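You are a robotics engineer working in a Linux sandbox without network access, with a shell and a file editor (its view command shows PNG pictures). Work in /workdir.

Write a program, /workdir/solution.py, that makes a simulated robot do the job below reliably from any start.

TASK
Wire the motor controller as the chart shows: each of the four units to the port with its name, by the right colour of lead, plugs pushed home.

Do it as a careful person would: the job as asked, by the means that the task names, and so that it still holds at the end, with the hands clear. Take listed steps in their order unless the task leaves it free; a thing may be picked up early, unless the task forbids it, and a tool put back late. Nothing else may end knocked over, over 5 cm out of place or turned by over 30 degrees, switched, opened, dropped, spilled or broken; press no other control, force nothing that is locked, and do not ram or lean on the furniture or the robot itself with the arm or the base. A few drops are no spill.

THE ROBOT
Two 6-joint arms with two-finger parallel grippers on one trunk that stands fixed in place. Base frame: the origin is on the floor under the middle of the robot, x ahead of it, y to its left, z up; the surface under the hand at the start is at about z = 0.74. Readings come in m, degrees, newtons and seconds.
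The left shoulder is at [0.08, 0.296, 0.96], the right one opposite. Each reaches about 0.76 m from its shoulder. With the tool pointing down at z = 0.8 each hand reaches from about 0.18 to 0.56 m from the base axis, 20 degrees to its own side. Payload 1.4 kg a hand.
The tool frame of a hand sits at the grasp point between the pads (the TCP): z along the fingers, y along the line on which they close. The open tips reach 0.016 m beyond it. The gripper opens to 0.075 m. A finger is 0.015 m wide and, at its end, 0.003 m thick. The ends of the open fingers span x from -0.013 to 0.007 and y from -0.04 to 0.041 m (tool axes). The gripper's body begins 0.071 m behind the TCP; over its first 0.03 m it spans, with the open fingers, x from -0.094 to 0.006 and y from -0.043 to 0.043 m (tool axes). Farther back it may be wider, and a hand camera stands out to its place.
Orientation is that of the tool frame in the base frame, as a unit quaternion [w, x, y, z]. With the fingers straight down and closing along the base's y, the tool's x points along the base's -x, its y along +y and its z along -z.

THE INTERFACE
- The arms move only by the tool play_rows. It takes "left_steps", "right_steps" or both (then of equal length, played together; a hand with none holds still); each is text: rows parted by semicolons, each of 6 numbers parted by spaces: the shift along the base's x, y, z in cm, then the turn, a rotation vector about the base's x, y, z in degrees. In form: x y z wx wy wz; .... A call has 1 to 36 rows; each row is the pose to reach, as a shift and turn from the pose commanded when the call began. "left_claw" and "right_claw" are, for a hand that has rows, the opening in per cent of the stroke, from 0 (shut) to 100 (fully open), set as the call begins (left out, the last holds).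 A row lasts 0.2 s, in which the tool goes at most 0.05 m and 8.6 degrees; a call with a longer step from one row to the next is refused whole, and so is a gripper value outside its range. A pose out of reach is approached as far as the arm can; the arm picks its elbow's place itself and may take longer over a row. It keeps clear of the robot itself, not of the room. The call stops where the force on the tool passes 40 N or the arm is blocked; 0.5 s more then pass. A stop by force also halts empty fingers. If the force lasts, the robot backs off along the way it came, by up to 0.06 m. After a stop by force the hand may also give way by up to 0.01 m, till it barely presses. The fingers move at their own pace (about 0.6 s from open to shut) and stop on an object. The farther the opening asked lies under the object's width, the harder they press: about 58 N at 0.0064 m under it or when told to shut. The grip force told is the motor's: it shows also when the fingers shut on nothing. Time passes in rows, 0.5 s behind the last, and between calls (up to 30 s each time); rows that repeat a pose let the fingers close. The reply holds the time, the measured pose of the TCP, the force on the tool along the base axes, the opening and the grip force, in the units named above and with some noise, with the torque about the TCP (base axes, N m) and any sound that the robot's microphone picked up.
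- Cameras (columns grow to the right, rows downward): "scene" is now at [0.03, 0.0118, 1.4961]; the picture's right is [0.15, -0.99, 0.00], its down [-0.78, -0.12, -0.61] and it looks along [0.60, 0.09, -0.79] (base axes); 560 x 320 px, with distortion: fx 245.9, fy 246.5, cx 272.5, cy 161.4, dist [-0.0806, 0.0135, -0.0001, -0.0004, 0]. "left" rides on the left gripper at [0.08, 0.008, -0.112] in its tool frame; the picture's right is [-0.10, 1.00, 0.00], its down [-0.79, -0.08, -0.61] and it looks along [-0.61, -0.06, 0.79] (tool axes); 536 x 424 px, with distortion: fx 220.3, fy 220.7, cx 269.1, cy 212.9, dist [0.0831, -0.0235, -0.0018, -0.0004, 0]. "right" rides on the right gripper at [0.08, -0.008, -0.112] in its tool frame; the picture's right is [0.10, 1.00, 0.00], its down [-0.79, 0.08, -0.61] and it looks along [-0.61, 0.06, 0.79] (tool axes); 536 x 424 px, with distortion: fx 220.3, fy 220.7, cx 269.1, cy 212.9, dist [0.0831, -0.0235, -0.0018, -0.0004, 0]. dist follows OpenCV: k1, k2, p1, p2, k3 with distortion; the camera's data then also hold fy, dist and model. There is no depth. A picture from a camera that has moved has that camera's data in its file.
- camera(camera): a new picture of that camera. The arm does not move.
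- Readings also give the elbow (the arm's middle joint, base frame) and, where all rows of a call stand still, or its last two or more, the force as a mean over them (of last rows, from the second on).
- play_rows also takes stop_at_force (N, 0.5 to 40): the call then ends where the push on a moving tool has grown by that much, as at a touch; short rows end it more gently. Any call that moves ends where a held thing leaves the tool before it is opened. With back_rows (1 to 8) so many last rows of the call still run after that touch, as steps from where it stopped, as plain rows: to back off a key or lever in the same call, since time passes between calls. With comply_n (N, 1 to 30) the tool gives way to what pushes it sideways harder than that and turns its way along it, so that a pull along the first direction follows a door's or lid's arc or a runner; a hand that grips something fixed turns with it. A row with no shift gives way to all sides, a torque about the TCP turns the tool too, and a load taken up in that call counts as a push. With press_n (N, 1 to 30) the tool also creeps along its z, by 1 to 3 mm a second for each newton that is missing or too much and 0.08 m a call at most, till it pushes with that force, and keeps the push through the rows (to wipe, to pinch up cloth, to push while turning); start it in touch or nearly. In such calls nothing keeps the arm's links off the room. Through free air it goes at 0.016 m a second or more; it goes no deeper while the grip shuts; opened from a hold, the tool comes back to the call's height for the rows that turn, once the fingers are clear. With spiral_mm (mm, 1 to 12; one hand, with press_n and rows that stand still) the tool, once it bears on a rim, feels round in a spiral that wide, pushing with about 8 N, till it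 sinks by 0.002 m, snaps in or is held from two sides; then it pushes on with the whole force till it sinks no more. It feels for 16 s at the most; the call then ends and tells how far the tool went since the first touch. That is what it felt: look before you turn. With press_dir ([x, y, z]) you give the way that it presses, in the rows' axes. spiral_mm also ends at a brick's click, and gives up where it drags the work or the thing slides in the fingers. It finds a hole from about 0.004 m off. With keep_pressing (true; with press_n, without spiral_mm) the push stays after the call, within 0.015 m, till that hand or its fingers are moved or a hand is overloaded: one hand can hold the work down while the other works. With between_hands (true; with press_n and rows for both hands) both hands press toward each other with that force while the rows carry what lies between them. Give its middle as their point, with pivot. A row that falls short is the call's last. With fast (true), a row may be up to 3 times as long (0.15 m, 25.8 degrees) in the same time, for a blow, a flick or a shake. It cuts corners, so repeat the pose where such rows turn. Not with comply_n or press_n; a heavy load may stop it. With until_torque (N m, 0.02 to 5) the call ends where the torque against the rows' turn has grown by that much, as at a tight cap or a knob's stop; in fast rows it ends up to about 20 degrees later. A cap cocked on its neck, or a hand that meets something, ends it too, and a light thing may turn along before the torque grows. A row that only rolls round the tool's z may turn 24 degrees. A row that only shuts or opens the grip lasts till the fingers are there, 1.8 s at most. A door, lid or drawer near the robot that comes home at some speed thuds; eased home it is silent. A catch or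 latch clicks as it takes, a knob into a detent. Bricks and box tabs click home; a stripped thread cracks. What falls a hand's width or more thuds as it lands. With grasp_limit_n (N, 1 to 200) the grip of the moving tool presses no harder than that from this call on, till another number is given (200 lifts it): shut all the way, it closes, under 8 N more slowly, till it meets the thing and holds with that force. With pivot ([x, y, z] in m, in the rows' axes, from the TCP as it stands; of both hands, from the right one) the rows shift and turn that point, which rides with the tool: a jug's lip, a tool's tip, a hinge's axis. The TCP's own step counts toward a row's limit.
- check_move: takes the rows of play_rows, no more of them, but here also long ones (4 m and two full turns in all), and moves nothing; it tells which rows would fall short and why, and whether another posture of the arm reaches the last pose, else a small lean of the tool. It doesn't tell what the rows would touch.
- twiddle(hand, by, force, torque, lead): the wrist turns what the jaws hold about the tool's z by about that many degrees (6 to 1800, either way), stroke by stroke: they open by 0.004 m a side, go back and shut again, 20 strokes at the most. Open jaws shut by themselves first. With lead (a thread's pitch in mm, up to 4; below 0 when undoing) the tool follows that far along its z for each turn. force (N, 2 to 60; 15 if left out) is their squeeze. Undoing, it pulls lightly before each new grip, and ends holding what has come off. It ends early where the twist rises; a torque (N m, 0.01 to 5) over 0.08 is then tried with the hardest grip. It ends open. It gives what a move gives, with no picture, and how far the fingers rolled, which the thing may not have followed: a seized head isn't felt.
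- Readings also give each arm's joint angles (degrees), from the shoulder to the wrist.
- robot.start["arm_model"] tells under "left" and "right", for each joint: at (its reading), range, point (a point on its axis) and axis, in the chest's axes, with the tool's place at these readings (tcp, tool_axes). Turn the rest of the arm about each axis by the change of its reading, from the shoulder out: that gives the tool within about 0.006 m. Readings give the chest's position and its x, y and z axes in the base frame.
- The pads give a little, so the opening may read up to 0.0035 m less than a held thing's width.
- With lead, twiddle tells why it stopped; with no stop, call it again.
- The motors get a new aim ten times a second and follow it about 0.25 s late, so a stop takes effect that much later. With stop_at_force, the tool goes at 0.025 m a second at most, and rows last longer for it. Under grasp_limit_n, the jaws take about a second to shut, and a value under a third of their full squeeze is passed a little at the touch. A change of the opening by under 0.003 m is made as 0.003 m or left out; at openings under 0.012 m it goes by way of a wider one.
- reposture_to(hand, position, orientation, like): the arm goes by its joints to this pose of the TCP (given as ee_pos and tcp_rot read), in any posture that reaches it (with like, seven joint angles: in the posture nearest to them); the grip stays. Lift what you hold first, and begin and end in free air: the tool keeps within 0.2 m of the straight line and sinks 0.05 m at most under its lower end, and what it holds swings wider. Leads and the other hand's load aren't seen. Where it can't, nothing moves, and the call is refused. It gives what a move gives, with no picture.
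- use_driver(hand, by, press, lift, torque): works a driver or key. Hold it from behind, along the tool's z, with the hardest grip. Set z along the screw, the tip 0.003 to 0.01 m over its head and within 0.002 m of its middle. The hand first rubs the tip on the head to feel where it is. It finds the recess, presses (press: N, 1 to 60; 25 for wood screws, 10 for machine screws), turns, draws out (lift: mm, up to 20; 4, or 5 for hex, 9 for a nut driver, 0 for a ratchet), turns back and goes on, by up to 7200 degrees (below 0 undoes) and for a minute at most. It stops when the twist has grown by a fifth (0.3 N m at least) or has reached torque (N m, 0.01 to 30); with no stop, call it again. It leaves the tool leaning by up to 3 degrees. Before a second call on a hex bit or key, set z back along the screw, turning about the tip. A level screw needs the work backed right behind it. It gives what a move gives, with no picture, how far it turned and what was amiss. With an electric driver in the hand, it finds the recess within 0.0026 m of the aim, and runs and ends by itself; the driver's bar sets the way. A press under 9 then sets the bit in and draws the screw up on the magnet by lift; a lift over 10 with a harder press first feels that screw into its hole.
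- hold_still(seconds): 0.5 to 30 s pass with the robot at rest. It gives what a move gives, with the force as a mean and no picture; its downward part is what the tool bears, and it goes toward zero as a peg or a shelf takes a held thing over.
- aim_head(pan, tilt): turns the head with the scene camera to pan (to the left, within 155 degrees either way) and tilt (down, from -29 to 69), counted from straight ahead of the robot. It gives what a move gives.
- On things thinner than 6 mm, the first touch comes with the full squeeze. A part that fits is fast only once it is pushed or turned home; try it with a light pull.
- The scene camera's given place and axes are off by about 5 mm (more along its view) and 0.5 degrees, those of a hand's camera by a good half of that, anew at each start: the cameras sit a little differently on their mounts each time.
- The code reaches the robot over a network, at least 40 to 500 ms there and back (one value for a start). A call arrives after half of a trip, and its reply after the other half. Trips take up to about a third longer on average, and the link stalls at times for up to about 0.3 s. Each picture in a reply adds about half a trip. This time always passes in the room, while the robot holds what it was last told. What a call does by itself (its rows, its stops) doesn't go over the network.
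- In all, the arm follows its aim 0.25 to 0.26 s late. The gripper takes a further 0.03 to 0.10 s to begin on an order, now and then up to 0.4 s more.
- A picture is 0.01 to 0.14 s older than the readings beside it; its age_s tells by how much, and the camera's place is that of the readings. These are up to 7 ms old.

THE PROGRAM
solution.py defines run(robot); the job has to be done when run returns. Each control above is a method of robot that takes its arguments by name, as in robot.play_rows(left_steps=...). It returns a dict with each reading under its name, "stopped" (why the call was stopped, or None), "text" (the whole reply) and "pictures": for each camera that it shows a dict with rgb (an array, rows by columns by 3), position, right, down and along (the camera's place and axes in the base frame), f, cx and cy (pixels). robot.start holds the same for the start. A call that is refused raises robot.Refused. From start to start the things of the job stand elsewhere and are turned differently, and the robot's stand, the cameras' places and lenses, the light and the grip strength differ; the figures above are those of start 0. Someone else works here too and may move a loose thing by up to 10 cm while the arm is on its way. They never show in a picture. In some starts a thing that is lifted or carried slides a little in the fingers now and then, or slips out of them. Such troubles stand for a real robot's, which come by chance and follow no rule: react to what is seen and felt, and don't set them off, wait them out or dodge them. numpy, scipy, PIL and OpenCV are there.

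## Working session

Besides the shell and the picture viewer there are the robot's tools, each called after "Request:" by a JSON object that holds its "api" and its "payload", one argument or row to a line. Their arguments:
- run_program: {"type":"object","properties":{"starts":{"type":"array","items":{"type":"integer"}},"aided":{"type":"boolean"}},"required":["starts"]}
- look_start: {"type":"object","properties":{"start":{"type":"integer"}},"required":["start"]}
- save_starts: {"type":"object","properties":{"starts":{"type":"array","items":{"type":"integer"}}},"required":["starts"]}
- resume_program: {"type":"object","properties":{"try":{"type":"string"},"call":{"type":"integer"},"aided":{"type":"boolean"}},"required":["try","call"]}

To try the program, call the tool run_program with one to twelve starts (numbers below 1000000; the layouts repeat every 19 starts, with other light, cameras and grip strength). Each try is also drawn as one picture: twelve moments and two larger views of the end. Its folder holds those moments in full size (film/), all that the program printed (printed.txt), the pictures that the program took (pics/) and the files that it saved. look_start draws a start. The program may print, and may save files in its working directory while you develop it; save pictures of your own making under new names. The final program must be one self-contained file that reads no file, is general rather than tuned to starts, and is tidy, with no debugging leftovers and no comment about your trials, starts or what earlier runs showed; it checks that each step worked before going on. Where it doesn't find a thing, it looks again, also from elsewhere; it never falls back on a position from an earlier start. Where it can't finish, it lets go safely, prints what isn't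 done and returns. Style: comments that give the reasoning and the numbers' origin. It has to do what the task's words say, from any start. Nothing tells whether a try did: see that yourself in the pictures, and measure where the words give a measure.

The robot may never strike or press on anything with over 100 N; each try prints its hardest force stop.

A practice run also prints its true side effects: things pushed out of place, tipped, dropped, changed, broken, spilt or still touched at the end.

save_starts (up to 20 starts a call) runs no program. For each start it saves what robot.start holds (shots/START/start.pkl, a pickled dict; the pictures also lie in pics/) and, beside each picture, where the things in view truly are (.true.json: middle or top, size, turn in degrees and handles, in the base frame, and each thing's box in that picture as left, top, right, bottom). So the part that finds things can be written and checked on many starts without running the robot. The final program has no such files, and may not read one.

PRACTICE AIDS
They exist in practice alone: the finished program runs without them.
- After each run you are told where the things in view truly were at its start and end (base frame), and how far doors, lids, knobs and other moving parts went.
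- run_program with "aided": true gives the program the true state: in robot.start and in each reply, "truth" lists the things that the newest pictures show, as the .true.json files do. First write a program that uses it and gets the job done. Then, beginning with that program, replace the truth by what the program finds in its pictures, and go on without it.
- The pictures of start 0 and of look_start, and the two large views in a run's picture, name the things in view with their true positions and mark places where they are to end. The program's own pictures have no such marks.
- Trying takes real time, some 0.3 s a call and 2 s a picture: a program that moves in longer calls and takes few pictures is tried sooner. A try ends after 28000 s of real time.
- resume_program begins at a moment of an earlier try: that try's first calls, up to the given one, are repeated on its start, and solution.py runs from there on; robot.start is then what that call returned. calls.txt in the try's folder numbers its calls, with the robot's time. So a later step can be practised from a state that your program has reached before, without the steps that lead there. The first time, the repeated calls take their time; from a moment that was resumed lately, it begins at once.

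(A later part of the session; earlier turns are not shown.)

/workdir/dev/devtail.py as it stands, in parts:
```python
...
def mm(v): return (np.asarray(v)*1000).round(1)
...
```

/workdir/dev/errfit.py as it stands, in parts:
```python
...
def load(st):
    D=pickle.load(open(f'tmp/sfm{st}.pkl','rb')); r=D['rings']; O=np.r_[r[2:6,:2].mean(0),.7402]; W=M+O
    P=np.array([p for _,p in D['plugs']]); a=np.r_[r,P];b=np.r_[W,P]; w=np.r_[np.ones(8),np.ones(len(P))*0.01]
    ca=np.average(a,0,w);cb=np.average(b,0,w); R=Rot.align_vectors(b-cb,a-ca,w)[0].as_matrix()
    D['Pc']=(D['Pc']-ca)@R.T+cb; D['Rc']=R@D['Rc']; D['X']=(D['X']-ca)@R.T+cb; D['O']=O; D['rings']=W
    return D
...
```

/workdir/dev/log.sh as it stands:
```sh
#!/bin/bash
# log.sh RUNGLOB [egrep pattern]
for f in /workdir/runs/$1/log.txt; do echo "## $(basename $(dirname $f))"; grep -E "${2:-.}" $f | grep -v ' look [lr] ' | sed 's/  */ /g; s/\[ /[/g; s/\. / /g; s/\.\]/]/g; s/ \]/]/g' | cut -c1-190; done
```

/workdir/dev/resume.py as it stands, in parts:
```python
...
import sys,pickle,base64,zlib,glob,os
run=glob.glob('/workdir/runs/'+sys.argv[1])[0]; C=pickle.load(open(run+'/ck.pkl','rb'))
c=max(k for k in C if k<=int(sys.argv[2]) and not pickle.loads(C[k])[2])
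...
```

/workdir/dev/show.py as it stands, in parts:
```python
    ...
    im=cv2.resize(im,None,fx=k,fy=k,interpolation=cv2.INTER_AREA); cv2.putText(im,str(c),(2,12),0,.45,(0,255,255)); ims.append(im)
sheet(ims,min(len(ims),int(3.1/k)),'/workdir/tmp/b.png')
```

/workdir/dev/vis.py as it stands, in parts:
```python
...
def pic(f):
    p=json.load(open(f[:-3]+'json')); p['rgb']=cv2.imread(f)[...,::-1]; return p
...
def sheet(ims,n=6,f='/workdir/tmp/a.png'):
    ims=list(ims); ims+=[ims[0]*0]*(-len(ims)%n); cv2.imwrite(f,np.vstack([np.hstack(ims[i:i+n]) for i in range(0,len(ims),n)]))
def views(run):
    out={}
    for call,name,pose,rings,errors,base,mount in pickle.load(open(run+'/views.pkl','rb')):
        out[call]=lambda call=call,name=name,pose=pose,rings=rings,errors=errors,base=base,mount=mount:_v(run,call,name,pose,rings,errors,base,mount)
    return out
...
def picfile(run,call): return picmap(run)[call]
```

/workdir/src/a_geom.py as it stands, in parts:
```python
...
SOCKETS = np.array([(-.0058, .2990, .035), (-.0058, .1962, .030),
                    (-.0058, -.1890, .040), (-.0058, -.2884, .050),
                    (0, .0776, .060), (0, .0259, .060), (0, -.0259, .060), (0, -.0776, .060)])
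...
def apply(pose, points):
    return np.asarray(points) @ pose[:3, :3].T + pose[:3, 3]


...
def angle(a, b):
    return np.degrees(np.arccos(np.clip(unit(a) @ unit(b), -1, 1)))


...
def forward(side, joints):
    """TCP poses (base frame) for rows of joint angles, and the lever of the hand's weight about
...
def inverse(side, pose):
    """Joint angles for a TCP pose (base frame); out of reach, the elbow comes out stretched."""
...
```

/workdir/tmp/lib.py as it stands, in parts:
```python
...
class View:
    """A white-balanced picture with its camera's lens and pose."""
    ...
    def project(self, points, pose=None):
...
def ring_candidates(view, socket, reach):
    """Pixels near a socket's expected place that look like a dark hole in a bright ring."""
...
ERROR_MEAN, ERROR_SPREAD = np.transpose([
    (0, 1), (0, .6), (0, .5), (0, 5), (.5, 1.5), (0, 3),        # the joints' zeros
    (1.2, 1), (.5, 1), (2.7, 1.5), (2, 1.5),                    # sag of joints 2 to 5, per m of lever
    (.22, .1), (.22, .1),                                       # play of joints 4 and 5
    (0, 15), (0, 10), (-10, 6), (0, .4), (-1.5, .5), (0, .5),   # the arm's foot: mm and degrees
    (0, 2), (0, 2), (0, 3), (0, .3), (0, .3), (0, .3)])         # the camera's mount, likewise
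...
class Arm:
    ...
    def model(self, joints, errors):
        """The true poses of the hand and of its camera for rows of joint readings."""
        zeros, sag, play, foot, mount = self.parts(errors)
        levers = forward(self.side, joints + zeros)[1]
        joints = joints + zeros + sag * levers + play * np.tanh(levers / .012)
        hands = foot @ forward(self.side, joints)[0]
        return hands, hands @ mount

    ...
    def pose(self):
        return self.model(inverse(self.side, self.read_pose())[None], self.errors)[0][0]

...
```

View /workdir/tmp/a.png

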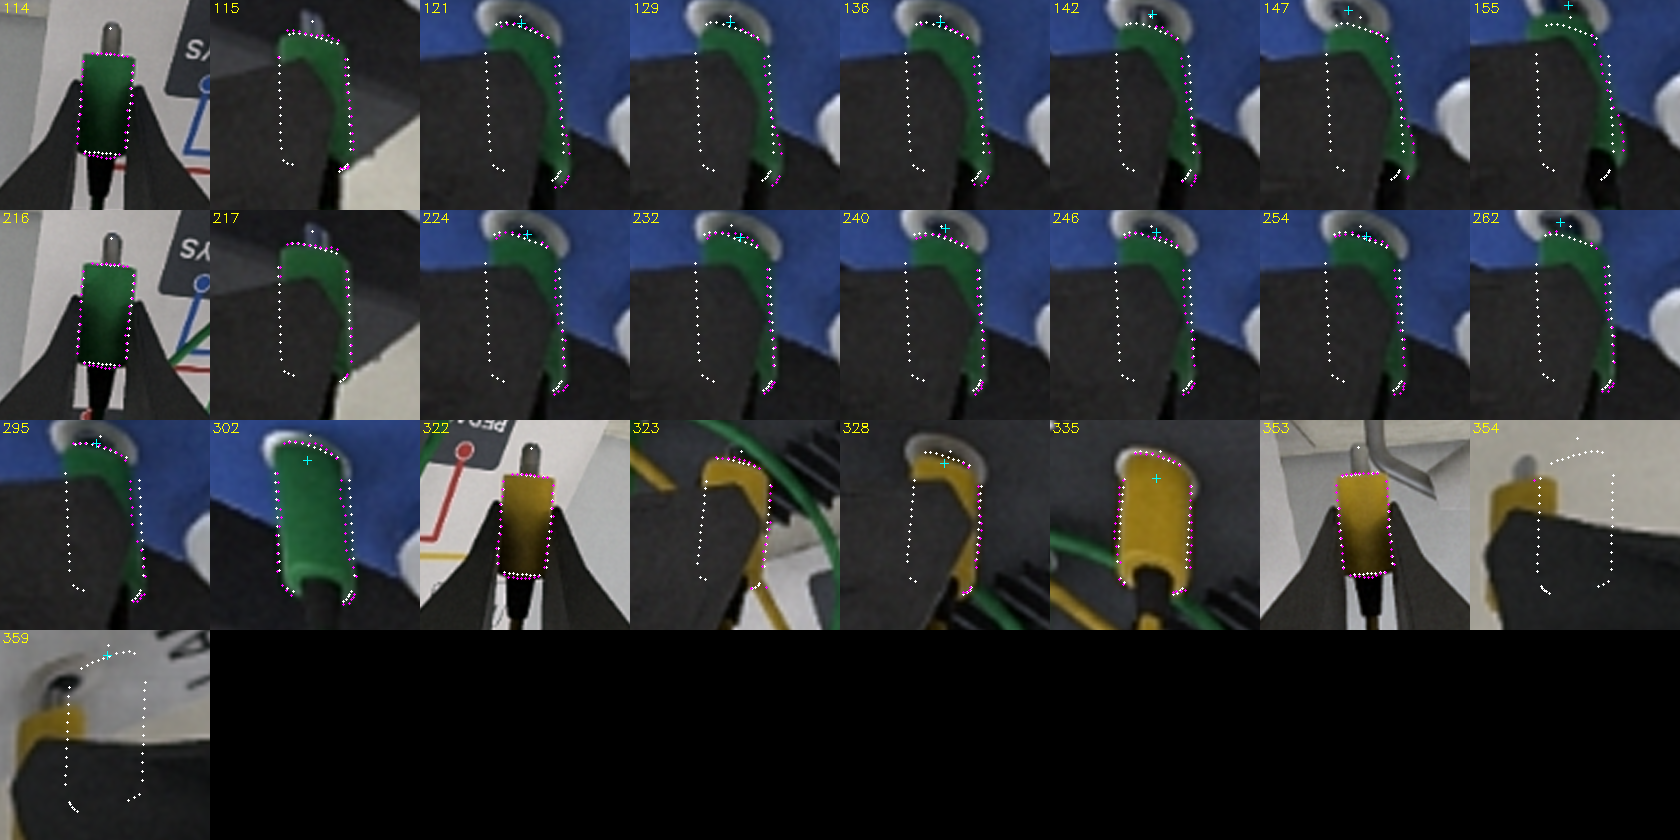

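```bash
cd /workdir && dev/log.sh '016_start8' '==|tap|PUSH|TROUBLE|held|ring|lay|survey|TRUE' | cut -c1-150 | sed -n 1,150p
```

```text
## 016_start8
62 survey r(-251,186,95) r(-196,-342,-82) y(-130,-283,-86) y(-136,247,87) g(-99,-187,-87) g(-112,342,87) b(-167,-163,-79) b(-217,364,90)
62 == green WHEEL port
70 held 0.0133 [0.1 0 10.7] az 0 el 32.2
71 fit [-0 0.5 0.3] [0.5 -0] [0.76] TRUE [-9 14 -0] tilt 90
79 ring [[0.1, -0.1], [-0.0, 0.1]]
79 fit [0.2 -0.7 0.9] [0.1 0] [0.71 0.95] TRUE [-5 12 -1] tilt 1
84 fit [0.7 0 0] [-0 -0] [1] TRUE [-6 12 -2] tilt 1
84 tap 0 0 [0.5 0.4 2.6] [-2.3 -0.2 -5.8] sunk 2.5
87 ! play_rows None snap
87 PUSH 2 [-8.3 -0.7 -18.1] [11 -0 12]
92 fit [0 0 -0.3] [0 -0] [0.97] TRUE [-6 12 -2] tilt 1
96 survey r(-251,186,95) r(-196,-342,-82) y(-130,-282,-85) y(-136,247,87) g(-71,-173,114) b(-167,-163,-78) b(-217,364,90)
96 == green WHEEL unit
103 held 0.0139 [0.7 0 12] az 0 el 32.3
104 fit [-0 -0.6 0.4] [-0.5 -0] [0.81] TRUE [-5 8 0] tilt 90
112 ring [[-0.1, 0.2], None]
112 fit [6.3 -1.1 -0.6] [0.3 -0] [0.76 0.42] TRUE [-9 9 -2] tilt 1
116 fit [4.8 -0 -9.6] [-0 -0] [0.58] TRUE [-9 9 -9] tilt 3
116 tap 0 0 [-0.2 0.1 1.8] [2.9 0.5 -2.7] sunk -7.1
120 fit [1.5 0 -10.6] [-0 -0] [0.45] TRUE [-9 9 -8] tilt 6
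120 tap 0 1.3 [0.5 1.3 2.8] [0.9 2.4 -1.8] sunk -8.1
125 fit [0.7 -0 -10.6] [-0 -0] [0.43] TRUE [-9 8 -8] tilt 7
125 tap 0 -1.3 [-0.1 -1.6 2] [-0.8 -0.2 -1.6] sunk -8.1
131 fit [1.5 0 -10.8] [-0 -0] [0.52] TRUE [-11 8 -8] tilt 7
131 tap -2 0 [-2.4 0.2 2.2] [-2.2 -0.5 -1.9] sunk -8.3
138 fit [2.3 -0 -10.5] [-0 -0] [0.36] TRUE [-10 8 -9] tilt 9
138 tap 2 0 [2.5 0.5 2.4] [1.9 1.4 -2.4] sunk -8.0
142 fit [4.7 0 -10.5] [-0 -0] [0.38] TRUE [-12 7 -9] tilt 14
142 tap 0 2.6 [0.3 2.4 2.3] [1.2 2.7 -2.8] sunk -8.0
146 fit [1.2 0 -11.7] [-0 -0] [0.12] TRUE [-12 7 -10] tilt 16
146 tap 0 -2.6 [-0.3 -2.6 1.9] [-2.2 -1.1 -2.6] sunk -9.2
150 fit [0.6 0 -10.8] [-0 -0] [0.18] TRUE [-13 7 -10] tilt 19
150 tap -2 1.5 [-2.7 1.7 2.5] [-5 1.8 -3.4] sunk -8.3
158 fit [-6 0 -10.6] [-0 -0] [0.12] TRUE [-4 8 -10] tilt 23
158 tap -2 -1.5 [-1.5 -2.3 2.6] [-2.3 -2.1 -4.4] sunk -8.1
166 fit [-7 0 -0] [-0 -0] [0.08] TRUE [-4 10 -0] tilt 28
166 tap 2 1.5 [0.3 1.3 0.1] [0.7 2.4 -5.3] sunk 2.5
174 PUSH 7 [-4.4 1.2 -18.4] [10 1 18]
175 TROUBLE the green plug does not snap in
176 lay [-230 -150 8] az -95 el 0.0
187 survey r(-251,186,94) r(-196,-342,-82) y(-130,-282,-85) y(-136,246,87) g(-229,-159,-104) b(-167,-163,-80) b(-217,364,90)
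187 == green WHEEL unit
194 held 0.0145 [-0.9 0 13.1] az 0 el 31.8
195 fit [-0 -0.5 -0.2] [-0 0] [0.83] TRUE [-6 7 1] tilt 90
201 ring [[-0.1, 0.1], [0.0, 0.1]]
201 fit [2.2 -1.1 0.5] [0.1 -0] [0.64 0.96] TRUE [-4 10 -2] tilt 1
208 fit [0.1 -0 -1.4] [0 -0] [0.71] TRUE [-5 11 -2] tilt 1
208 tap 0 0 [0.1 0.5 1.8] [-1.4 1.3 -4.4] sunk 1.1
215 fit [-0.1 -0 -1.4] [0 -0] [0.83] TRUE [-4 10 -2] tilt 1
215 tap 0 1.3 [-0.1 1.7 2.1] [-1 0.7 -4.5] sunk 1.1
220 fit [0.1 -0 -0.3] [0 -0] [0.79] TRUE [-5 11 -2] tilt 0
220 tap 0 -1.3 [-0.8 -1.3 2.7] [-1.1 -0.3 -4.8] sunk 2.2
225 ! play_rows None snap
225 PUSH 4 [-11.6 0.4 -19.5] [6 1 19]
230 fit [-1.5 -0 -1.4] [0 0] [0.66] TRUE [-4 11 -2] tilt 4
234 survey r(-251,186,94) r(-196,-342,-82) y(-130,-282,-86) y(-136,246,87) b(-167,-163,-80) b(-217,364,89)
234 == yellow LAMP port
241 held 0.0133 [2.2 0 11.7] az 0 el 31.9
242 fit [-0 -1.1 0.5] [-0.7 -0] [0.79] TRUE [-4 8 -0] tilt 90
249 ring [[-0.3, -0.0], [0.1, 0.0]]
249 fit [2 -0.4 -0.1] [0.2 0] [0.79 0.93] TRUE [-6 11 -1] tilt 1
253 fit [0.4 -0 0.2] [0 0] [1] TRUE [-7 12 -1] tilt 1
253 tap 0 0 [-0.7 -0.4 2.4] [-1.6 1.4 -5.1] sunk 2.7
255 ! play_rows None snap
255 PUSH 1 [-7.8 1.3 -16.3] [8 1 9]
260 fit [-0.7 -0 -0.2] [0 0] [0.85] TRUE [-6 11 -1] tilt 2
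264 survey r(-251,186,94) r(-196,-342,-82) y(-134,261,74) b(-167,-163,-80) b(-217,365,90)
264 == yellow LAMP unit
271 held 0.0148 [-0.7 0 9.7] az 0 el 32.1
272 fit [-0 0.3 0.3] [-0.3 -0] [0.64] TRUE [-8 13 1] tilt 90
278 ring [[0.0, -0.0], [-0.1, -0.1]]
278 fit [-0.6 -0.5 0.4] [-0.1 -0] [0.79 1] TRUE [-8 12 -1] tilt 1
285 fit [7.1 0 4.1] [0 -0] [0.43] TRUE [-15 13 2] tilt 2
285 tap 0 0 [0.8 -0.1 2.5] [-2.5 1.5 -6.4] sunk 6.6
286 ! play_rows None snap
286 PUSH 0 [-5.6 0.9 -13.4] [3 0 11]
291 fit [1 -0 0.8] [-0 0] [0.68] TRUE [-10 13 -1] tilt 1
295 survey r(-251,186,95) r(-196,-342,-82) b(-167,-163,-80) b(-217,364,90)
295 == blue KEYS unit
304 held 0.0133 [2.4 0 10.7] az 0 el 31.8
305 fit [-0 0.3 1.1] [0.1 -0] [0.67] TRUE [-9 13 -0] tilt 90
311 ring [[-0.1, 0.0], [0.2, 0.1]]
311 fit [0.7 -0.3 0.4] [0.5 -0] [0.86 1] TRUE [-7 13 -2] tilt 1
317 fit [-1.4 -0 -0.6] [0 -0] [0.92] TRUE [-7 12 -2] tilt 1
317 tap 0 0 [0 -0.6 2.6] [-2.5 -0.4 -6] sunk 1.9
323 fit [-0.8 0 0.5] [0 -0] [0.77] TRUE [-7 12 -2] tilt 1
323 tap 0 1.3 [-0.4 1.2 1.8] [-2.5 2.4 -7] sunk 3.0
324 ! play_rows None snap
324 PUSH 0 [-7.4 0.7 -13.8] [6 0 9]
329 fit [-1.2 -0 -2.7] [-0 0] [1] TRUE [-7 12 -3] tilt 2
333 survey r(-251,186,95) r(-196,-342,-82) b(-170,-195,-95)
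333 == blue KEYS port
343 held 0.0145 [1.2 0 13] az 0 el 32.1
344 fit [-0 -1.2 1.7] [0.6 -0] [0.69] TRUE [-6 7 1] tilt 90
350 ring [[0.1, -0.0], None]
350 fit [0.7 -0.5 -0.2] [0.1 -0] [0.71 0.81] TRUE [-5 12 -1] tilt 0
357 fit [0.6 -0 0.6] [-0 -0] [0.83] TRUE [-6 11 -1] tilt 1
357 tap 0 0 [1 -1.2 4.1] [-1.9 1.1 -5.3] sunk 3.1
360 ! play_rows None snap
360 PUSH 2 [-9.8 1.3 -16.5] [5 0 14]
365 fit [-2 -0 -1.3] [-0 0] [0.71] TRUE [-4 12 -2] tilt 2
369 survey r(-251,186,95) r(-196,-342,-82)
369 == red PEDAL port
377 held 0.0133 [0.8 0 11.1] az 0 el 31.7
378 fit [-0 0.1 0.3] [0.2 -0] [0.71] TRUE [-9 12 -0] tilt 90
384 ring [[-0.1, -0.0], [0.1, 0.1]]
384 fit [0.8 -0 -0.1] [-0.2 -0] [0.81 1] TRUE [-6 12 -2] tilt 1
388 fit [-0 0 0.5] [0 -0] [1] TRUE [-7 12 -2] tilt 1
388 tap 0 0 [0.7 0.3 2.4] [-1.9 1 -6.8] sunk 3.0
390 ! play_rows None snap
390 PUSH 1 [-7.4 0.6 -15.7] [8 -0 12]
395 fit [-0.4 -0 -1.7] [0 -0] [1] TRUE [-6 12 -3] tilt 1
399 survey r(-185,-306,-106)
399 == red PEDAL unit
407 held 0.0148 [-2 0 11.3] az 0 el 31.9
408 fit [-0 -0.9 0.9] [0.1 0] [0.69] TRUE [-5 7 1] tilt 90
414 ring [[-0.1, -0.0], None]
414 fit [6.4 -0.8 -2.3] [-0.5 -0] [0.38 0.85] TRUE [-8 11 -4] tilt 0
414 TROUBLE the red plug is not where the fingers took it
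415 lay [-155 -300 8] az -95 el 0.0
426 survey r(-155,-302,-114)
426 == red PEDAL unit
434 held 0.0148 [0.9 0 10.8] az 0 el 32.4
435 fit [-0 -1 0] [0.1 -0] [0.67] TRUE [-6 7 1] tilt 90
442 ring [[-0.1, -0.1], None]
442 fit [3.6 -0 -2.3] [-0.3 0] [0.55 0.55] TRUE [-6 10 -3] tilt 1
445 fit [2.7 -0 -3.5] [0 0] [0.87] TRUE [-6 10 -4] tilt 0
445 tap 0 0 [0.2 0.3 2.9] [0.5 0.3 -2.8] sunk -1.0
453 fit [2.7 0 -2.6] [0 0] [0.91] TRUE [-6 9 -5] tilt 0
453 tap 0 1.3 [0.8 1 2.7] [0.2 1.7 -4.6] sunk -0.1
458 fit [2.9 0 -3] [0 0] [0.87] TRUE [-7 11 -4] tilt 1
458 tap 0 -1.3 [-0.2 -1 3] [-0.3 -0.4 -3.1] sunk -0.5
465 fit [3.9 -0 -2.7] [0 0] [0.87] TRUE [-6 10 -4] tilt 0
465 tap -2 0 [-1.6 0.1 2.6] [-0.4 0.1 -4.2] sunk -0.2
469 fit [2.1 0 -1.9] [-0 -0] [0.91] TRUE [-7 10 -4] tilt 0
469 tap 2 0 [1.4 0.2 2.4] [-0.2 -0.6 -5.5] sunk 0.6
476 fit [2.6 -0 -2.3] [0 0] [0.9] TRUE [-6 9 -5] tilt 0
476 tap 0 2.6 [0.8 2.7 2.6] [-0.1 2.9 -5.3] sunk 0.2
484 fit [3.1 0 -1.2] [0 0] [0.91] TRUE [-7 11 -4] tilt 0
484 tap 0 -2.6 [-0.3 -2.6 2.7] [-0.4 -1.2 -5.5] sunk 1.3
491 fit [3.6 -0 -3.1] [0 0] [0.86] TRUE [-6 9 -5] tilt 0
491 tap -2 1.5 [-2.3 1.4 2.1] [-0.6 2.3 -4.5] sunk -0.6
497 fit [2.5 0 -5.1] [0 0] [0.91] TRUE [-7 11 -4] tilt 0
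497 tap -2 -1.5 [-1.7 -0.8 3] [-2.5 0.5 -2.5] sunk -2.6
505 fit [2 -0 -2.6] [0 -0] [0.91] TRUE [-7 9 -4] tilt 0
505 tap 2 1.5 [1.7 0.7 1.5] [-0.1 1.5 -4.8] sunk -0.1
513 fit [2.8 0 -1.2] [0 0] [0.88] TRUE [-8 11 -4] tilt 1
513 tap 2 -1.5 [1.8 -1.1 1.5] [0.9 -1.1 -4.9] sunk 1.3
514 TROUBLE the red plug does not find its socket
```

```bash
cd /workdir && grep -h ' look ' runs/016_start2/log.txt | awk '$1>60' | cut -c1-120 | head -30; echo; grep -h ' look ' runs/016_start8/log.txt | awk '$1>60' | grep -v '\[\]' | cut -c1-120 | head -50
cat > dev/rings.py <<'E'
# rings.py RUN calls... : views with matched rings (circles) and the projected sockets (crosses)
from vis import *
run=glob.glob('/workdir/runs/'+sys.argv[1])[0]; V=views(run); ims=[]
for c in sys.argv[2:]:
    c=min(V,key=lambda x:abs(x-int(c))); v=V[c](); im=v.rgb.clip(0,255).astype(np.uint8)[...,::-1].copy()
    for k,u in enumerate(v.project(SOCKETS).clip(-999,999)): cv2.drawMarker(im,tuple(np.int32(u)),(255,255,0),0,8)
    for k,u in v.rings.items(): cv2.circle(im,tuple(np.int32(u)),9,(0,0,255),1); cv2.putText(im,str(k),tuple(np.int32(u+9)),0,.45,(0,0,255))
    cv2.putText(im,str(c),(2,12),0,.45,(0,255,255)); ims.append(im)
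sheet(ims,min(3,len(ims)),'/workdir/tmp/b.png')
E
cd dev && python rings.py 016_start8 112 278 285 350 414 442
```

```text
86    look r [] [0. 0. 0.] [0. 0. 0.]
121    look l [] [0. 0. 0.] [0. 0. 0.]
129    look l [] [0. 0. 0.] [0. 0. 0.]
136    look l [] [0. 0. 0.] [0. 0. 0.]
142    look l [] [0. 0. 0.] [0. 0. 0.]
147    look l [] [0. 0. 0.] [0. 0. 0.]
155    look l [] [0. 0. 0.] [0. 0. 0.]
167    look l [] [0. 0. 0.] [0. 0. 0.]
204    look r [] [0. 0. 0.] [0. 0. 0.]
208    look r [] [0. 0. 0.] [0. 0. 0.]
211    look r [] [0. 0. 0.] [0. 0. 0.]
224    look l [] [0. 0. 0.] [0. 0. 0.]
232    look l [] [0. 0. 0.] [0. 0. 0.]
240    look l [] [0. 0. 0.] [0. 0. 0.]
246    look l [] [0. 0. 0.] [0. 0. 0.]
254    look l [] [0. 0. 0.] [0. 0. 0.]
262    look l [] [0. 0. 0.] [0. 0. 0.]
270    look l [] [0. 0. 0.] [0. 0. 0.]
278    look l [] [0. 0. 0.] [0. 0. 0.]
282    look l [] [0. 0. 0.] [0. 0. 0.]
290    look l [] [0. 0. 0.] [0. 0. 0.]
295    look l [] [0. 0. 0.] [0. 0. 0.]
315    look r [] [0. 0. 0.] [0. 0. 0.]
354    look r [] [0. 0. 0.] [0. 0. 0.]
359    look r [] [0. 0. 0.] [0. 0. 0.]

68    look l [0, 1] [-0.2 -1.8  0. ] [ 0.11  0.05 -0.16]
535    look r [3] [0.6 1.8 1.2] [-0.06 -0.09  0.2 ]
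677    look r [3] [-0.5 -1.5  0.1] [-0.03  0.06 -0.23]
```

View /workdir/tmp/b.png

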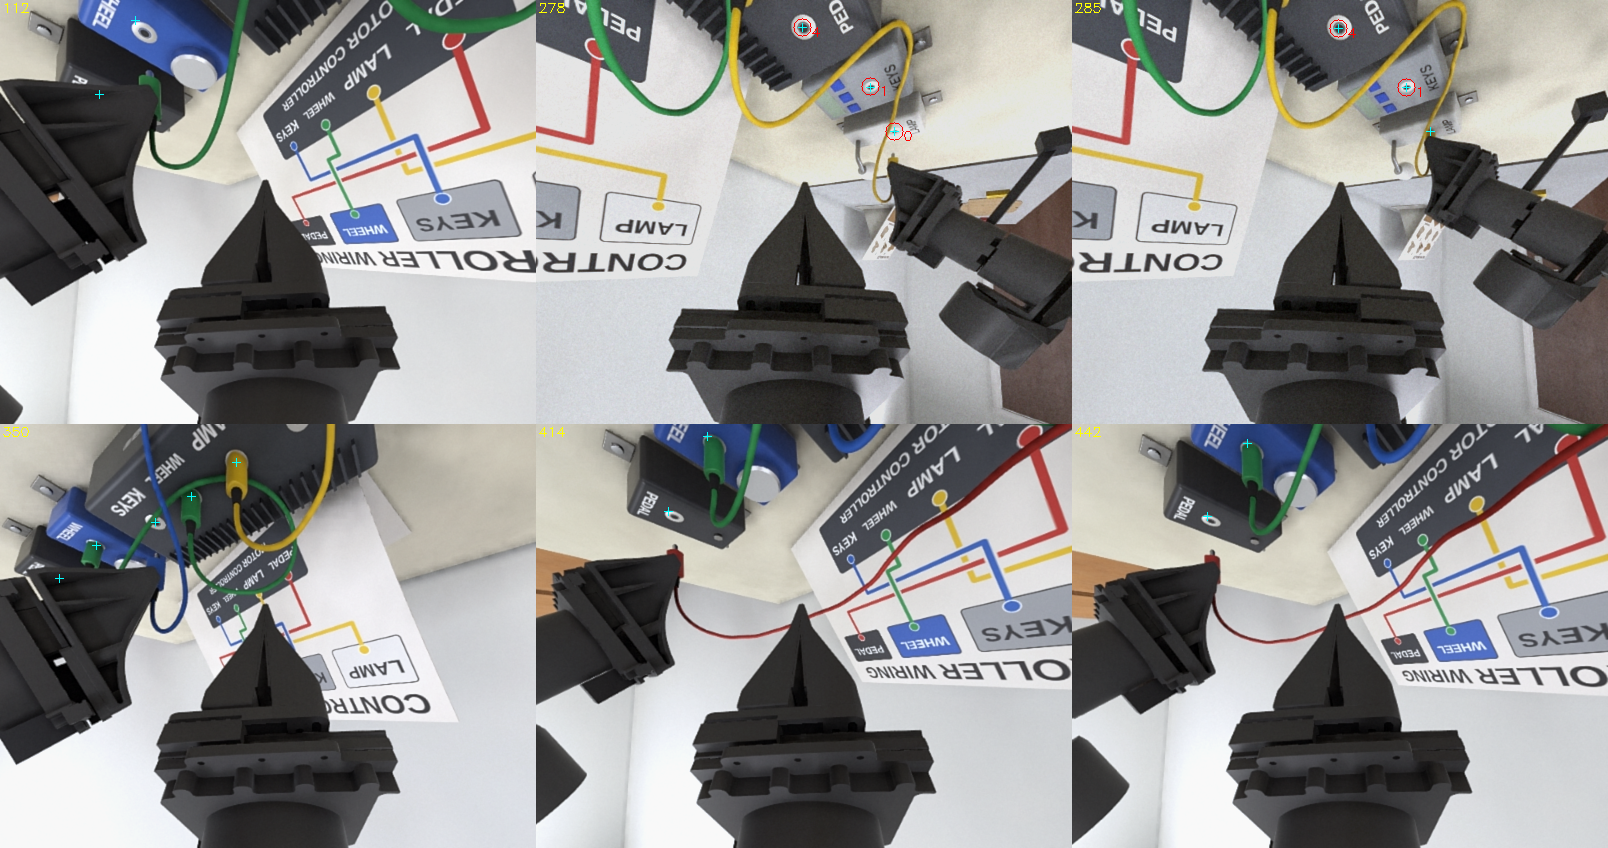

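```bash
cd /workdir/dev && cat > t_obs.py <<'E'
from vis import *
for r in ('016_start1','016_start2','016_start8'):
    run='/workdir/runs/'+r; V=views(run); L=pickle.load(open(run+'/log.pkl','rb'))
    calls=[int(l.split()[0]) for l in open(run+'/log.txt') if ' ring ' in l]
    print(r,[l.strip() for l in open(run+'/log.txt') if ' cal ' in l])
    for c in calls:
        v=V[c](); q=L[c][2][v.name+'_joint angles']; j=inverse(v.arm.side,View(pic(picfile(run,c))).pose@inv(v.arm.mount))
        out=[]
        for k,s in enumerate(SOCKETS):
            if angle(v.pose[:3,3]-s,Z)<78 and norm(v.pose[:3,3]-s)<.4:
                cs=ring_candidates(v,s,.03)
                if cs: d=min([p-v.project(s)[0] for p in cs],key=norm); out.append((k,k in v.rings,d.round(1).tolist()))
        print(c,v.name[0],q,j.round(0),forward(v.arm.side,j[None])[1][0].round(3)[3:],out)
E
python t_obs.py
```

```text
016_start1 ['30 cal left [-0.6, 0.1, 0.3, -1.9, 0.0, -4.7, 0.9, 0.1, 2.0, 2.1, 0.2, 0.3, -7.5, -8.3, -3.0, 0.1, -1.1, 0.1, -4.8, -1.2, -0.5, 0.2, -0.2, 0.1]', '57 cal right [0.6, -0.2, 0.1, -0.2, 0.7, -0.1, 1.1, -0.1, 0.8, 2.1, 0.2, 0.3, 5.8, -1.6, -8.5, 0.2, -1.0, 0.2, -1.0, -0.4, -0.2, 0.2, -0.1, -0.0]']Traceback (most recent call last):
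  File "/workdir/dev/t_obs.py", line 7, in <module>
    v=V[c](); q=L[c][2][v.name+'_joint angles']; j=inverse(v.arm.side,View(pic(picfile(run,c))).pose@inv(v.arm.mount))
                ~~~~~~~^^^^^^^^^^^^^^^^^^^^^^^^
KeyError: 'right_joint angles'
```

```bash
cd /workdir/dev && sed -i "s/q=L\[c\]\[2\]\[v.name+'_joint angles'\]/q=[x[2][v.name+'_joint angles'] for x in L[:c] if v.name+'_joint angles' in x[2]][-1]/" t_obs.py && python t_obs.py | sed 's/True/T/g; s/False/F/g; s/, /,/g'
```

```text
016_start1 ['30 cal left [-0.6,0.1,0.3,-1.9,0.0,-4.7,0.9,0.1,2.0,2.1,0.2,0.3,-7.5,-8.3,-3.0,0.1,-1.1,0.1,-4.8,-1.2,-0.5,0.2,-0.2,0.1]','57 cal right [0.6,-0.2,0.1,-0.2,0.7,-0.1,1.1,-0.1,0.8,2.1,0.2,0.3,5.8,-1.6,-8.5,0.2,-1.0,0.2,-1.0,-0.4,-0.2,0.2,-0.1,-0.0]']
77 r [27.4,32.7,0.0,76.0,27.6,91.0,1.6] [27. 33. 76. 28. 91.  2.] [ 0.085 -0.001 -0.   ] [(5,T,[-0.0,-0.1]),(6,T,[0.0,0.1])]
108 l [32.3,51.1,0.0,50.5,45.0,89.7,4.7] [32. 51. 51. 45. 90.  5.] [0.068 0.    0.   ] [(2,T,[0.0,-0.0]),(7,T,[-0.0,0.0])]
138 l [10.2,27.9,0.0,83.9,26.4,80.5,-4.6] [10. 28. 84. 26. 80. -5.] [0.082 0.006 0.   ] [(5,T,[0.0,0.0])]
170 r [35.9,57.9,0.0,37.8,40.6,80.8,-8.5] [36. 58. 38. 41. 81. -8.] [0.085 0.006 0.   ] [(1,T,[0.0,-0.2]),(4,T,[0.0,0.2])]
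203 r [39.8,51.2,0.0,51.4,32.8,90.7,1.3] [40. 51. 51. 33. 91.  1.] [ 0.087 -0.     0.   ] [(1,T,[0.0,-0.1]),(4,T,[0.1,0.1])]
233 r [19.8,27.0,0.0,84.8,34.5,90.0,1.4] [20. 27. 85. 35. 90.  1.] [0.069 0.    0.   ] [(4,T,[0.3,-0.1]),(7,T,[-0.3,0.2])]
264 r [35.0,54.7,0.0,38.8,42.3,90.6,1.6] [35. 55. 39. 42. 91.  2.] [ 0.086 -0.    -0.   ] [(4,T,[0.1,0.0])]
302 l [39.7,52.7,0.0,45.2,38.6,89.9,5.0] [40. 53. 45. 39. 90.  5.] [0.085 0.    0.   ] [(3,T,[-0.1,0.1])]
016_start2 ['30 cal left [-0.4,0.1,0.2,-4.0,2.2,0.2,0.8,-0.3,1.5,2.4,0.2,0.3,-24.6,-5.6,-4.9,0.0,-1.3,0.1,-1.1,2.3,5.6,0.0,0.0,0.1]','57 cal right [1.0,0.0,0.7,4.8,-0.7,-0.0,1.5,0.0,0.1,2.1,0.2,0.2,24.6,-2.8,-9.0,0.0,-1.5,0.2,0.5,0.2,4.0,0.1,-0.1,-0.1]']
78 r [18.4,16.7,0.0,97.9,16.1,92.0,2.1] [18. 17. 98. 16. 92.  2.] [ 0.094 -0.001 -0.   ] [(6,T,[0.0,-0.0])]
115 l [38.6,55.2,0.0,42.2,41.7,87.0,-0.2] [39. 55. 42. 42. 87. -0.] [0.081 0.002 0.   ] [(2,T,[-0.0,0.3]),(3,T,[-0.1,-0.2])]
217 l [38.2,56.7,0.0,40.4,42.1,86.7,-0.6] [38. 57. 40. 42. 87. -1.] [ 0.081  0.002 -0.   ] [(2,T,[-0.1,0.2]),(3,T,[0.0,-0.1])]
323 l [21.9,34.2,0.0,75.3,40.5,87.0,-0.2] [22. 34. 75. 40. 87. -0.] [0.062 0.002 0.   ] [(4,T,[-0.0,-0.1]),(5,T,[0.1,-0.0])]
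354 r [43.0,56.5,0.0,40.0,33.5,91.9,2.7] [43. 56. 40. 34. 92.  3.] [ 0.095 -0.001 -0.   ] [(0,F,[-9.5,6.4])]
016_start8 ['32 cal left [0.2,0.1,0.3,3.4,0.2,-0.9,1.4,0.1,1.0,2.2,0.2,0.3,23.6,-11.3,-8.4,0.0,-1.5,-0.0,1.4,3.4,-1.2,-0.1,-0.1,-0.1]','59 cal right [-0.3,-0.2,0.2,-1.0,0.1,4.6,1.1,0.1,1.5,2.4,0.2,0.3,-0.7,-10.3,-6.7,0.0,-1.1,-0.1,0.3,3.1,-1.0,-0.0,-0.0,0.0]']
79 r [22.3,27.3,0.0,84.0,25.8,91.1,-2.9] [22. 27. 84. 26. 91. -3.] [ 0.084 -0.001  0.   ] [(5,T,[0.0,-0.1]),(6,T,[-0.0,0.1])]
112 l [38.8,58.9,0.0,34.6,38.5,90.7,2.6] [39. 59. 35. 38. 91.  2.] [ 0.092 -0.     0.   ] [(2,F,[9.4,12.1])]
201 l [36.5,50.0,0.0,51.3,30.7,90.2,2.4] [37. 50. 52. 30. 90.  2.] [ 0.092 -0.    -0.   ] [(2,T,[0.0,0.1])]
249 l [17.9,31.7,0.0,78.3,32.3,89.9,1.9] [18. 32. 78. 32. 90.  2.] [0.076 0.    0.   ] [(4,T,[-0.1,-0.1]),(5,T,[0.1,0.0])]
278 r [38.0,49.4,0.0,53.8,33.8,81.3,-12.5] [ 38.  49.  54.  34.  81. -12.] [0.084 0.006 0.   ] [(0,T,[-0.1,-0.1]),(1,T,[-0.0,-0.0]),(4,T,[0.1,0.1])]
311 r [40.9,56.4,0.0,41.7,38.2,91.0,-3.3] [41. 56. 42. 38. 91. -3.] [ 0.086 -0.001 -0.   ] [(1,T,[0.2,0.0])]
350 l [28.1,36.3,0.0,70.2,34.9,89.8,2.0] [28. 36. 70. 35. 90.  2.] [0.077 0.    0.   ] []
384 r [29.1,44.2,0.0,57.4,45.1,90.7,-3.3] [29. 44. 58. 45. 91. -3.] [ 0.068 -0.001 -0.   ] [(4,T,[0.1,0.1])]
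414 l [41.0,57.6,0.0,34.4,39.6,90.5,2.6] [41. 57. 35. 39. 91.  2.] [ 0.093 -0.    -0.   ] [(3,F,[5.7,5.1])]
442 l [41.2,56.6,0.0,37.4,37.6,90.6,2.9] [41. 56. 38. 37. 91.  3.] [ 0.093 -0.     0.   ] [(3,F,[3.6,4.2])]
541 l [41.2,59.2,0.0,31.1,41.0,90.7,2.5] [41. 59. 31. 41. 91.  2.] [ 0.093 -0.     0.   ] [(3,F,[9.1,6.8])]
619 l [41.0,59.3,0.0,31.5,40.9,90.7,2.8] [41. 59. 32. 41. 91.  3.] [ 0.093 -0.     0.   ] [(3,F,[8.4,6.2])]
```

```bash
cd /workdir/dev && cat > t_obs2.py <<'E'
from vis import *
for r,calls in (('016_start1',(170,302)),('016_start2',(217,354)),('016_start8',(112,201,311,414,442,541))):
    run='/workdir/runs/'+r; V=views(run); L=pickle.load(open(run+'/log.pkl','rb'))
    for c in calls:
        v=V[c](); R=[x[2] for x in L[:c] if 'left_joint angles' in x[2]]
        o='left' if v.name=='right' else 'right'
        print(r[4:],c,v.name,'F',R[-1][v.name+'_ft_force'],R[-1][v.name+'_moment'],'elbow',R[-1][v.name+'_elbow'],'other F',R[-3][o+'_ft_force'],R[-1][o+'_ft_force'],mm(np.array(R[-1][o+'_ee_pos'])-R[-2][o+'_ee_pos']),R[-1][v.name+'_ee_pos'], apply(v.arm.base,R[-1][v.name+'_ee_pos']))
E
python t_obs2.py; python -c "
import pickle
L=pickle.load(open('/workdir/runs/016_start8/log.pkl','rb'))
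print(L[110][2].keys()); print(L[112][2])"; ls /workdir/runs/016_start8/film; grep -nE '^ *(110|112|414|442|541|619)\b' /workdir/runs/016_start8/calls.txt | cut -c1-150
```

```text
start1 170 right F [-8.8, -5.6, -2.0] [0.01, -0.04, -0.07] elbow [0.2572, -0.1569, 1.1001] other F [2.9, -0.9, -1.0] [-0.9, -0.5, 0.6] [-0.1  0.  -0.1] [0.5558, 0.0844, 0.9323] [0.0205 0.0225 0.1923]
start1 302 left F [-1.2, 1.0, -0.8] [-0.04, 0.03, 0.01] elbow [0.2369, 0.1531, 1.12] other F [-4.2, 0.3, 1.1] [-3.9, 0.0, 1.3] [0. 0. 0.] [0.5302, -0.0956, 0.9411] [-0.0067 -0.1572  0.2011]
start2 217 left F [-1.5, 0.7, 2.6] [-0.02, -0.03, 0.02] elbow [0.249, 0.1508, 1.1049] other F [0.0, -0.1, -0.1] [-4.0, -1.3, 1.4] [0. 0. 0.] [0.5378, -0.0871, 0.9244] [ 0.0062 -0.0545  0.1844]
start2 354 right F [-9.4, -9.1, -2.3] [0.04, -0.06, -0.05] elbow [0.2359, -0.136, 1.1059] other F [4.4, -0.3, -1.0] [-3.8, -0.3, 1.5] [0. 0. 0.] [0.5349, 0.1379, 0.9496] [0.0072 0.1705 0.2096]
start8 112 left F [-9.3, 7.3, -2.4] [-0.02, -0.08, 0.05] elbow [0.252, 0.1461, 1.096] other F [0.1, -0.8, 3.1] [-3.6, -0.9, 1.2] [ 0.  -0.1  0. ] [0.5614, -0.1029, 0.9483] [ 0.0233 -0.101   0.2083]
start8 201 left F [-7.3, 4.8, -2.3] [-0.05, -0.05, 0.05] elbow [0.2389, 0.168, 1.13] other F [-0.3, 0.0, 2.5] [-3.6, -1.4, 1.8] [ 0.  -0.2  0. ] [0.5602, -0.0719, 0.9468] [ 0.0218 -0.07    0.2068]
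start8 311 right F [-7.4, -6.8, -2.1] [0.03, -0.02, -0.02] elbow [0.2409, -0.1429, 1.106] other F [0.6, 0.6, 2.3] [-3.2, 1.0, 1.6] [0. 0. 0.] [0.5357, 0.1052, 0.9267] [-0.0042  0.1069  0.1867]
start8 414 left F [-7.5, 6.7, -1.4] [-0.04, -0.03, 0.06] elbow [0.2429, 0.141, 1.1021] other F [4.3, 1.2, -0.9] [-3.4, -0.1, 1.8] [-0.1 -0.1  0. ] [0.543, -0.1206, 0.9605] [ 0.005  -0.1189  0.2205]
start8 442 left F [-0.5, 1.0, -0.2] [0.0, -0.01, 0.05] elbow [0.2412, 0.142, 1.105] other F [0.3, 0.2, 0.9] [-5.0, 0.4, 1.0] [ 0.  -0.1  0. ] [0.541, -0.1212, 0.9559] [ 0.003  -0.1195  0.2159]
start8 541 left F [-7.8, 6.5, -1.5] [-0.03, -0.01, 0.06] elbow [0.2461, 0.1371, 1.0948] other F [3.5, 0.9, -1.4] [-3.9, -0.2, 1.1] [-0.1 -0.2  0. ] [0.5444, -0.124, 0.9622] [ 0.0065 -0.1222  0.2222]
dict_keys(['stopped', 'time', 'left_ee_pos', 'left_tcp_rot', 'left_ft_force', 'left_moment', 'left_grip_width', 'left_grasp_force', 'left_joint angles', 'left_elbow', 'right_ee_pos', 'right_tcp_rot', 'right_ft_force', 'right_moment', 'right_grip_width', 'right_grasp_force', 'right_joint angles', 'right_elbow', "left joints allow a turn about the tool's z of", 'chest position', 'chest axes', 'head pan, tilt', 'truth', 'pictures'])
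{'stopped': None, 'taken': '', 'truth': [{'name': 'yellow lead', 'centre': [0.399, -0.007, 0.743], 'corners': [[0.4, -0.249, 0.747], [0.4, -0.249, 0.747], [0.399, 0.235, 0.747], [0.399, 0.235, 0.747]], 'top_z': 0.747}, {'name': 'yellow plug', 'centre': [0.398, 0.258, 0.747], 'size': [0.014, 0.014, 0.05], 'yaw': 172.0, 'tilt': 90, 'foot_top_z': [0.74, 0.755]}, {'name': 'yellow plug', 'centre': [0.4, -0.272, 0.747], 'size': [0.014, 0.014, 0.05], 'yaw': 8.0, 'tilt': 90, 'foot_top_z': [0.74, 0.755]}, {'name': 'red lead', 'centre': [0.307, -0.066, 0.743], 'corners': [[0.331, -0.307, 0.747], [0.331, -0.307, 0.747], [0.285, 0.175, 0.747], [0.285, 0.175, 0.747]], 'top_z': 0.747}, {'name': 'red plug', 'centre': [0.283, 0.197, 0.747], 'size': [0.014, 0.014, 0.05], 'yaw': 177.0, 'tilt': 90, 'foot_top_z': [0.74, 0.755]}, {'name': 'red plug', 'centre': [0.334, -0.33, 0.747], 'size': [0.014, 0.014, 0.05], 'yaw': 14.0, 'tilt': 90, 'foot_top_z': [0.74, 0.755]}, {'name': 'blue lead', 'centre': [0.34, 0.112, 0.743], 'corners': [[0.361, -0.129, 0.747], [0.361, -0.129, 0.747], [0.32, 0.353, 0.747], [0.32, 0.353, 0.747]], 'top_z': 0.747}, {'name': 'blue plug', 'centre': [0.319, 0.376, 0.747], 'size': [0.014, 0.014, 0.05], 'yaw': 13.0, 'tilt': 90, 'foot_top_z': [0.74, 0.755]}, {'name': 'blue plug', 'centre': [0.363, -0.151, 0.747], 'size': [0.014, 0.014, 0.05], 'yaw': 177.0, 'tilt': 90, 'foot_top_z': [0.74, 0.755]}, {'name': 'green lead', 'centre': [0.547, -0.037, 0.853], 'corners': [[0.53, -0.178, 0.861], [0.593, 0.047, 0.852], [0.567, 0.047, 0.814], [0.53, -0.178, 0.861]], 'top_z': 0.898}, {'name': 'green plug', 'centre': [0.533, -0.016, 0.815], 'size': [0.014, 0.014, 0.05], 'yaw': -31.0, 'tilt': 1, 'foot_top_z': [0.79, 0.84]}, {'name': 'green plug', 'centre': [0.53, -0.178, 0.838], 'size':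 [0.014, 0.014, 0.05], 'yaw': 119.0, 'tilt': 1, 'foot_top_z': [0.813, 0.863]}, {'name': 'wiring chart', 'centre': [0.757, -0.066, 0.873], 'size': [0.42, 0.193, 0.265], 'yaw': -73.0, 'tilt': 0, 'foot_top_z': [0.74, 1.005]}], 'pictures': {'left': {'position': array([ 0.4575, -0.0146,  0.9632]), 'right': array([0.6458, 0.7621, 0.0464]), 'down': array([ 0.027 , -0.0835,  0.9962]), 'along': array([ 0.7631, -0.642 , -0.0745]), 'f': 220.3, 'cx': 269.1, 'cy': 212.9, 'fy': 220.7, 'dist': array([ 0.0831, -0.0235, -0.0018, -0.0004,  0.    ]), 'model': 'radial', 'age_s': 0.033}}}
00_0s.png
01_46s.png
02_92s.png
03_143s.png
04_224s.png
05_342s.png
06_494s.png
07_585s.png
08_671s.png
09_806s.png
10_952s.png
11_1089s.png
110:110 178.7 s play_rows
112:112 179.1 s camera
414:414 663.5 s camera
442:442 718.8 s camera
541:541 858.9 s camera
619:619 980.1 s camera
```

```bash
cd /workdir/dev && cat > t_mod.py <<'E'
from vis import *
import lib
def collect(r,name):
    run='/workdir/runs/'+r; V=views(run)
    obs={int(l.split()[0]) for l in open(run+'/log.txt') if ' ring ' in l}
    S=[]
    for call,nm,pose,rings,errors,base,mount in pickle.load(open(run+'/views.pkl','rb')):
        if nm!=name or not (rings or call in obs): continue
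        v=V[call](); rings=dict(rings); raw=View(pic(picfile(run,call))).pose
        if not rings:
            for k,s in enumerate(SOCKETS):
                if angle(v.pose[:3,3]-s,Z)<78 and norm(v.pose[:3,3]-s)<.4:
                    cs=ring_candidates(v,s,.03)
                    if cs: rings[k]=min(cs,key=lambda p:norm(p-v.project(s)[0]))
        if rings: S.append((call,inverse(v.arm.side,raw@inv(mount)),rings,call in obs))
    return v,S
D={}
for r in ('016_start1','016_start2','016_start8'):
    for n in ('left','right'):
        v,S=collect(r,n); v.rgb=None; D[r,n]=(v,S)
pickle.dump(D,open('/workdir/tmp/sight.pkl','wb'))
E
python t_mod.py && cat > t_mod2.py <<'E'
from vis import *
import lib
D=pickle.load(open('/workdir/tmp/sight.pkl','rb'))
for key,(v,S) in D.items():
    a=v.arm; J=np.array([s[1] for s in S])
    def res(e):
        cams=a.model(J,e)[1]
        return [np.array([v.project(SOCKETS[k],c)[0]-p for k,p in s[2].items()]) for c,s in zip(cams,S)]
    for w in (1,.1):
        f=least_squares(lambda e:np.r_[np.concatenate(res(e)).ravel()/.5,w*e],a.errors,loss='soft_l1',f_scale=3)
        R=res(f.x)
        print(key,w,'rms %.2f'%np.sqrt(np.mean(np.concatenate(R)**2)),(ERROR_MEAN+ERROR_SPREAD*f.x).round(1).tolist())
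        print('    ',[(s[0],round(s[1][2]),r[0].round(1).tolist()) for s,r in zip(S,R) if np.abs(r).max()>2])
E
python t_mod2.py | sed 's/, /,/g'
```

```text
('016_start1','left') 1 rms 0.78 [-0.6,-0.8,1.0,-1.7,0.3,-4.7,2.3,-1.1,1.5,2.2,0.1,0.2,-6.0,-8.6,-5.3,0.0,-1.1,0.1,-4.2,-0.1,-1.0,0.3,-0.4,-0.0]
     [(23,109,[-0.4,2.1]),(69,86,[-0.8,2.7]),(76,114,[3.1,-0.2])]
('016_start1','left') 0.1 rms 0.76 [-0.6,-2.2,1.7,-1.7,0.3,-4.7,3.6,-2.3,2.6,6.9,0.1,0.1,-3.8,-8.8,-3.8,0.1,-0.4,0.1,-4.2,0.4,-0.8,0.4,-0.4,0.0]
     [(23,109,[-0.0,2.0]),(69,86,[-0.6,2.3]),(76,114,[3.0,-0.2])]
('016_start1','right') 1 rms 0.66 [0.5,-0.6,0.3,-0.3,0.7,-0.1,1.6,0.2,-1.7,2.1,0.3,0.2,5.6,-0.4,-8.5,0.2,-1.0,0.1,-1.0,0.5,0.1,0.5,-0.1,0.0]
     []
('016_start1','right') 0.1 rms 0.64 [0.5,-2.0,1.1,-0.5,0.5,-0.1,2.5,-1.2,-3.5,-3.7,0.4,0.2,8.0,-0.3,-8.8,-0.0,-0.3,0.1,-0.0,2.0,-1.0,0.7,-0.2,-0.1]
     []
('016_start2','left') 1 rms 0.67 [-0.4,-0.6,0.7,-4.3,2.4,0.3,1.9,-0.7,2.4,2.3,0.2,0.4,-25.0,-6.7,-3.7,0.1,-1.2,0.1,-1.2,3.7,6.4,0.4,0.0,0.1]
     [(21,97,[-0.4,-1.0])]
('016_start2','left') 0.1 rms 0.62 [-0.3,-4.2,2.9,-4.3,2.4,0.4,4.8,-4.6,6.9,-13.5,0.2,0.8,-21.5,-7.2,-7.1,0.6,-0.3,0.1,-1.1,3.6,7.9,0.5,0.1,0.2]
     []
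('016_start2','right') 1 rms 1.20 [1.0,-0.6,1.3,4.6,-0.6,-0.1,2.5,-0.6,-2.1,2.4,0.2,0.1,25.5,-2.4,-8.0,0.0,-1.4,0.2,-0.4,1.8,3.6,0.3,0.1,0.1]
     [(42,106,[-0.9,1.5]),(216,136,[-2.2,-0.2]),(308,108,[0.7,-3.5]),(354,40,[8.8,-4.5])]
('016_start2','right') 0.1 rms 1.18 [1.0,-2.0,2.1,4.5,-0.6,-0.1,4.1,-2.0,-0.8,29.4,0.2,-0.4,26.7,-2.1,-11.3,-0.0,-1.3,0.2,-0.4,2.2,3.6,0.6,0.1,0.1]
     [(42,106,[-0.8,1.5]),(216,136,[-2.3,0.0]),(308,108,[1.1,-3.7]),(354,40,[9.1,-3.9])]
('016_start8','left') 1 rms 1.39 [0.3,-0.8,0.5,4.1,0.2,-0.8,3.4,-1.7,4.5,2.9,0.1,0.3,25.3,-9.4,-8.6,-0.2,-1.3,-0.1,1.9,5.8,-0.5,0.4,-0.1,-0.2]
     [(28,136,[-1.4,-0.4]),(65,99,[-0.3,-2.7]),(68,107,[-0.5,0.9]),(78,108,[2.3,1.7]),(112,35,[-5.4,-5.6]),(201,52,[2.7,2.5]),(230,52,[2.8,2.4]),(414,35,[-3.0,-1.7]),(541,31,[-6.2,-3.2]),(619,32,[-5.6,-2.7])]
('016_start8','left') 0.1 rms 1.35 [0.4,-3.5,1.9,4.0,0.4,-0.8,5.8,-4.1,8.9,21.7,-0.0,0.0,27.0,-10.4,-12.8,0.0,-0.9,-0.1,2.6,5.9,0.6,0.6,-0.2,-0.3]
     [(28,136,[-1.5,-0.6]),(65,99,[-0.5,-2.9]),(68,107,[-0.7,0.4]),(78,108,[2.2,1.6]),(112,35,[-5.3,-4.9]),(201,52,[2.9,3.0]),(230,52,[2.9,2.8]),(414,35,[-2.9,-1.1]),(541,31,[-6.1,-2.5]),(619,32,[-5.5,-2.1])]
('016_start8','right') 1 rms 0.89 [-0.3,-0.8,0.3,-0.9,0.1,4.6,1.9,0.3,-0.9,2.7,0.2,0.2,1.5,-10.1,-3.6,0.0,-0.5,-0.1,1.1,5.2,-1.7,0.3,-0.1,-0.1]
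     [(48,79,[-1.3,-0.8]),(535,78,[-0.7,6.0]),(677,76,[0.4,-3.2])]
('016_start8','right') 0.1 rms 0.87 [-0.3,-1.8,0.8,-1.0,0.1,4.6,2.9,-0.4,-0.2,12.3,0.1,-0.0,4.2,-9.7,0.7,-0.0,0.5,-0.1,1.2,5.4,-1.7,0.5,-0.1,-0.1]
     [(48,79,[-1.5,-0.6]),(535,78,[-0.7,5.5]),(677,76,[0.7,-3.3])]
```

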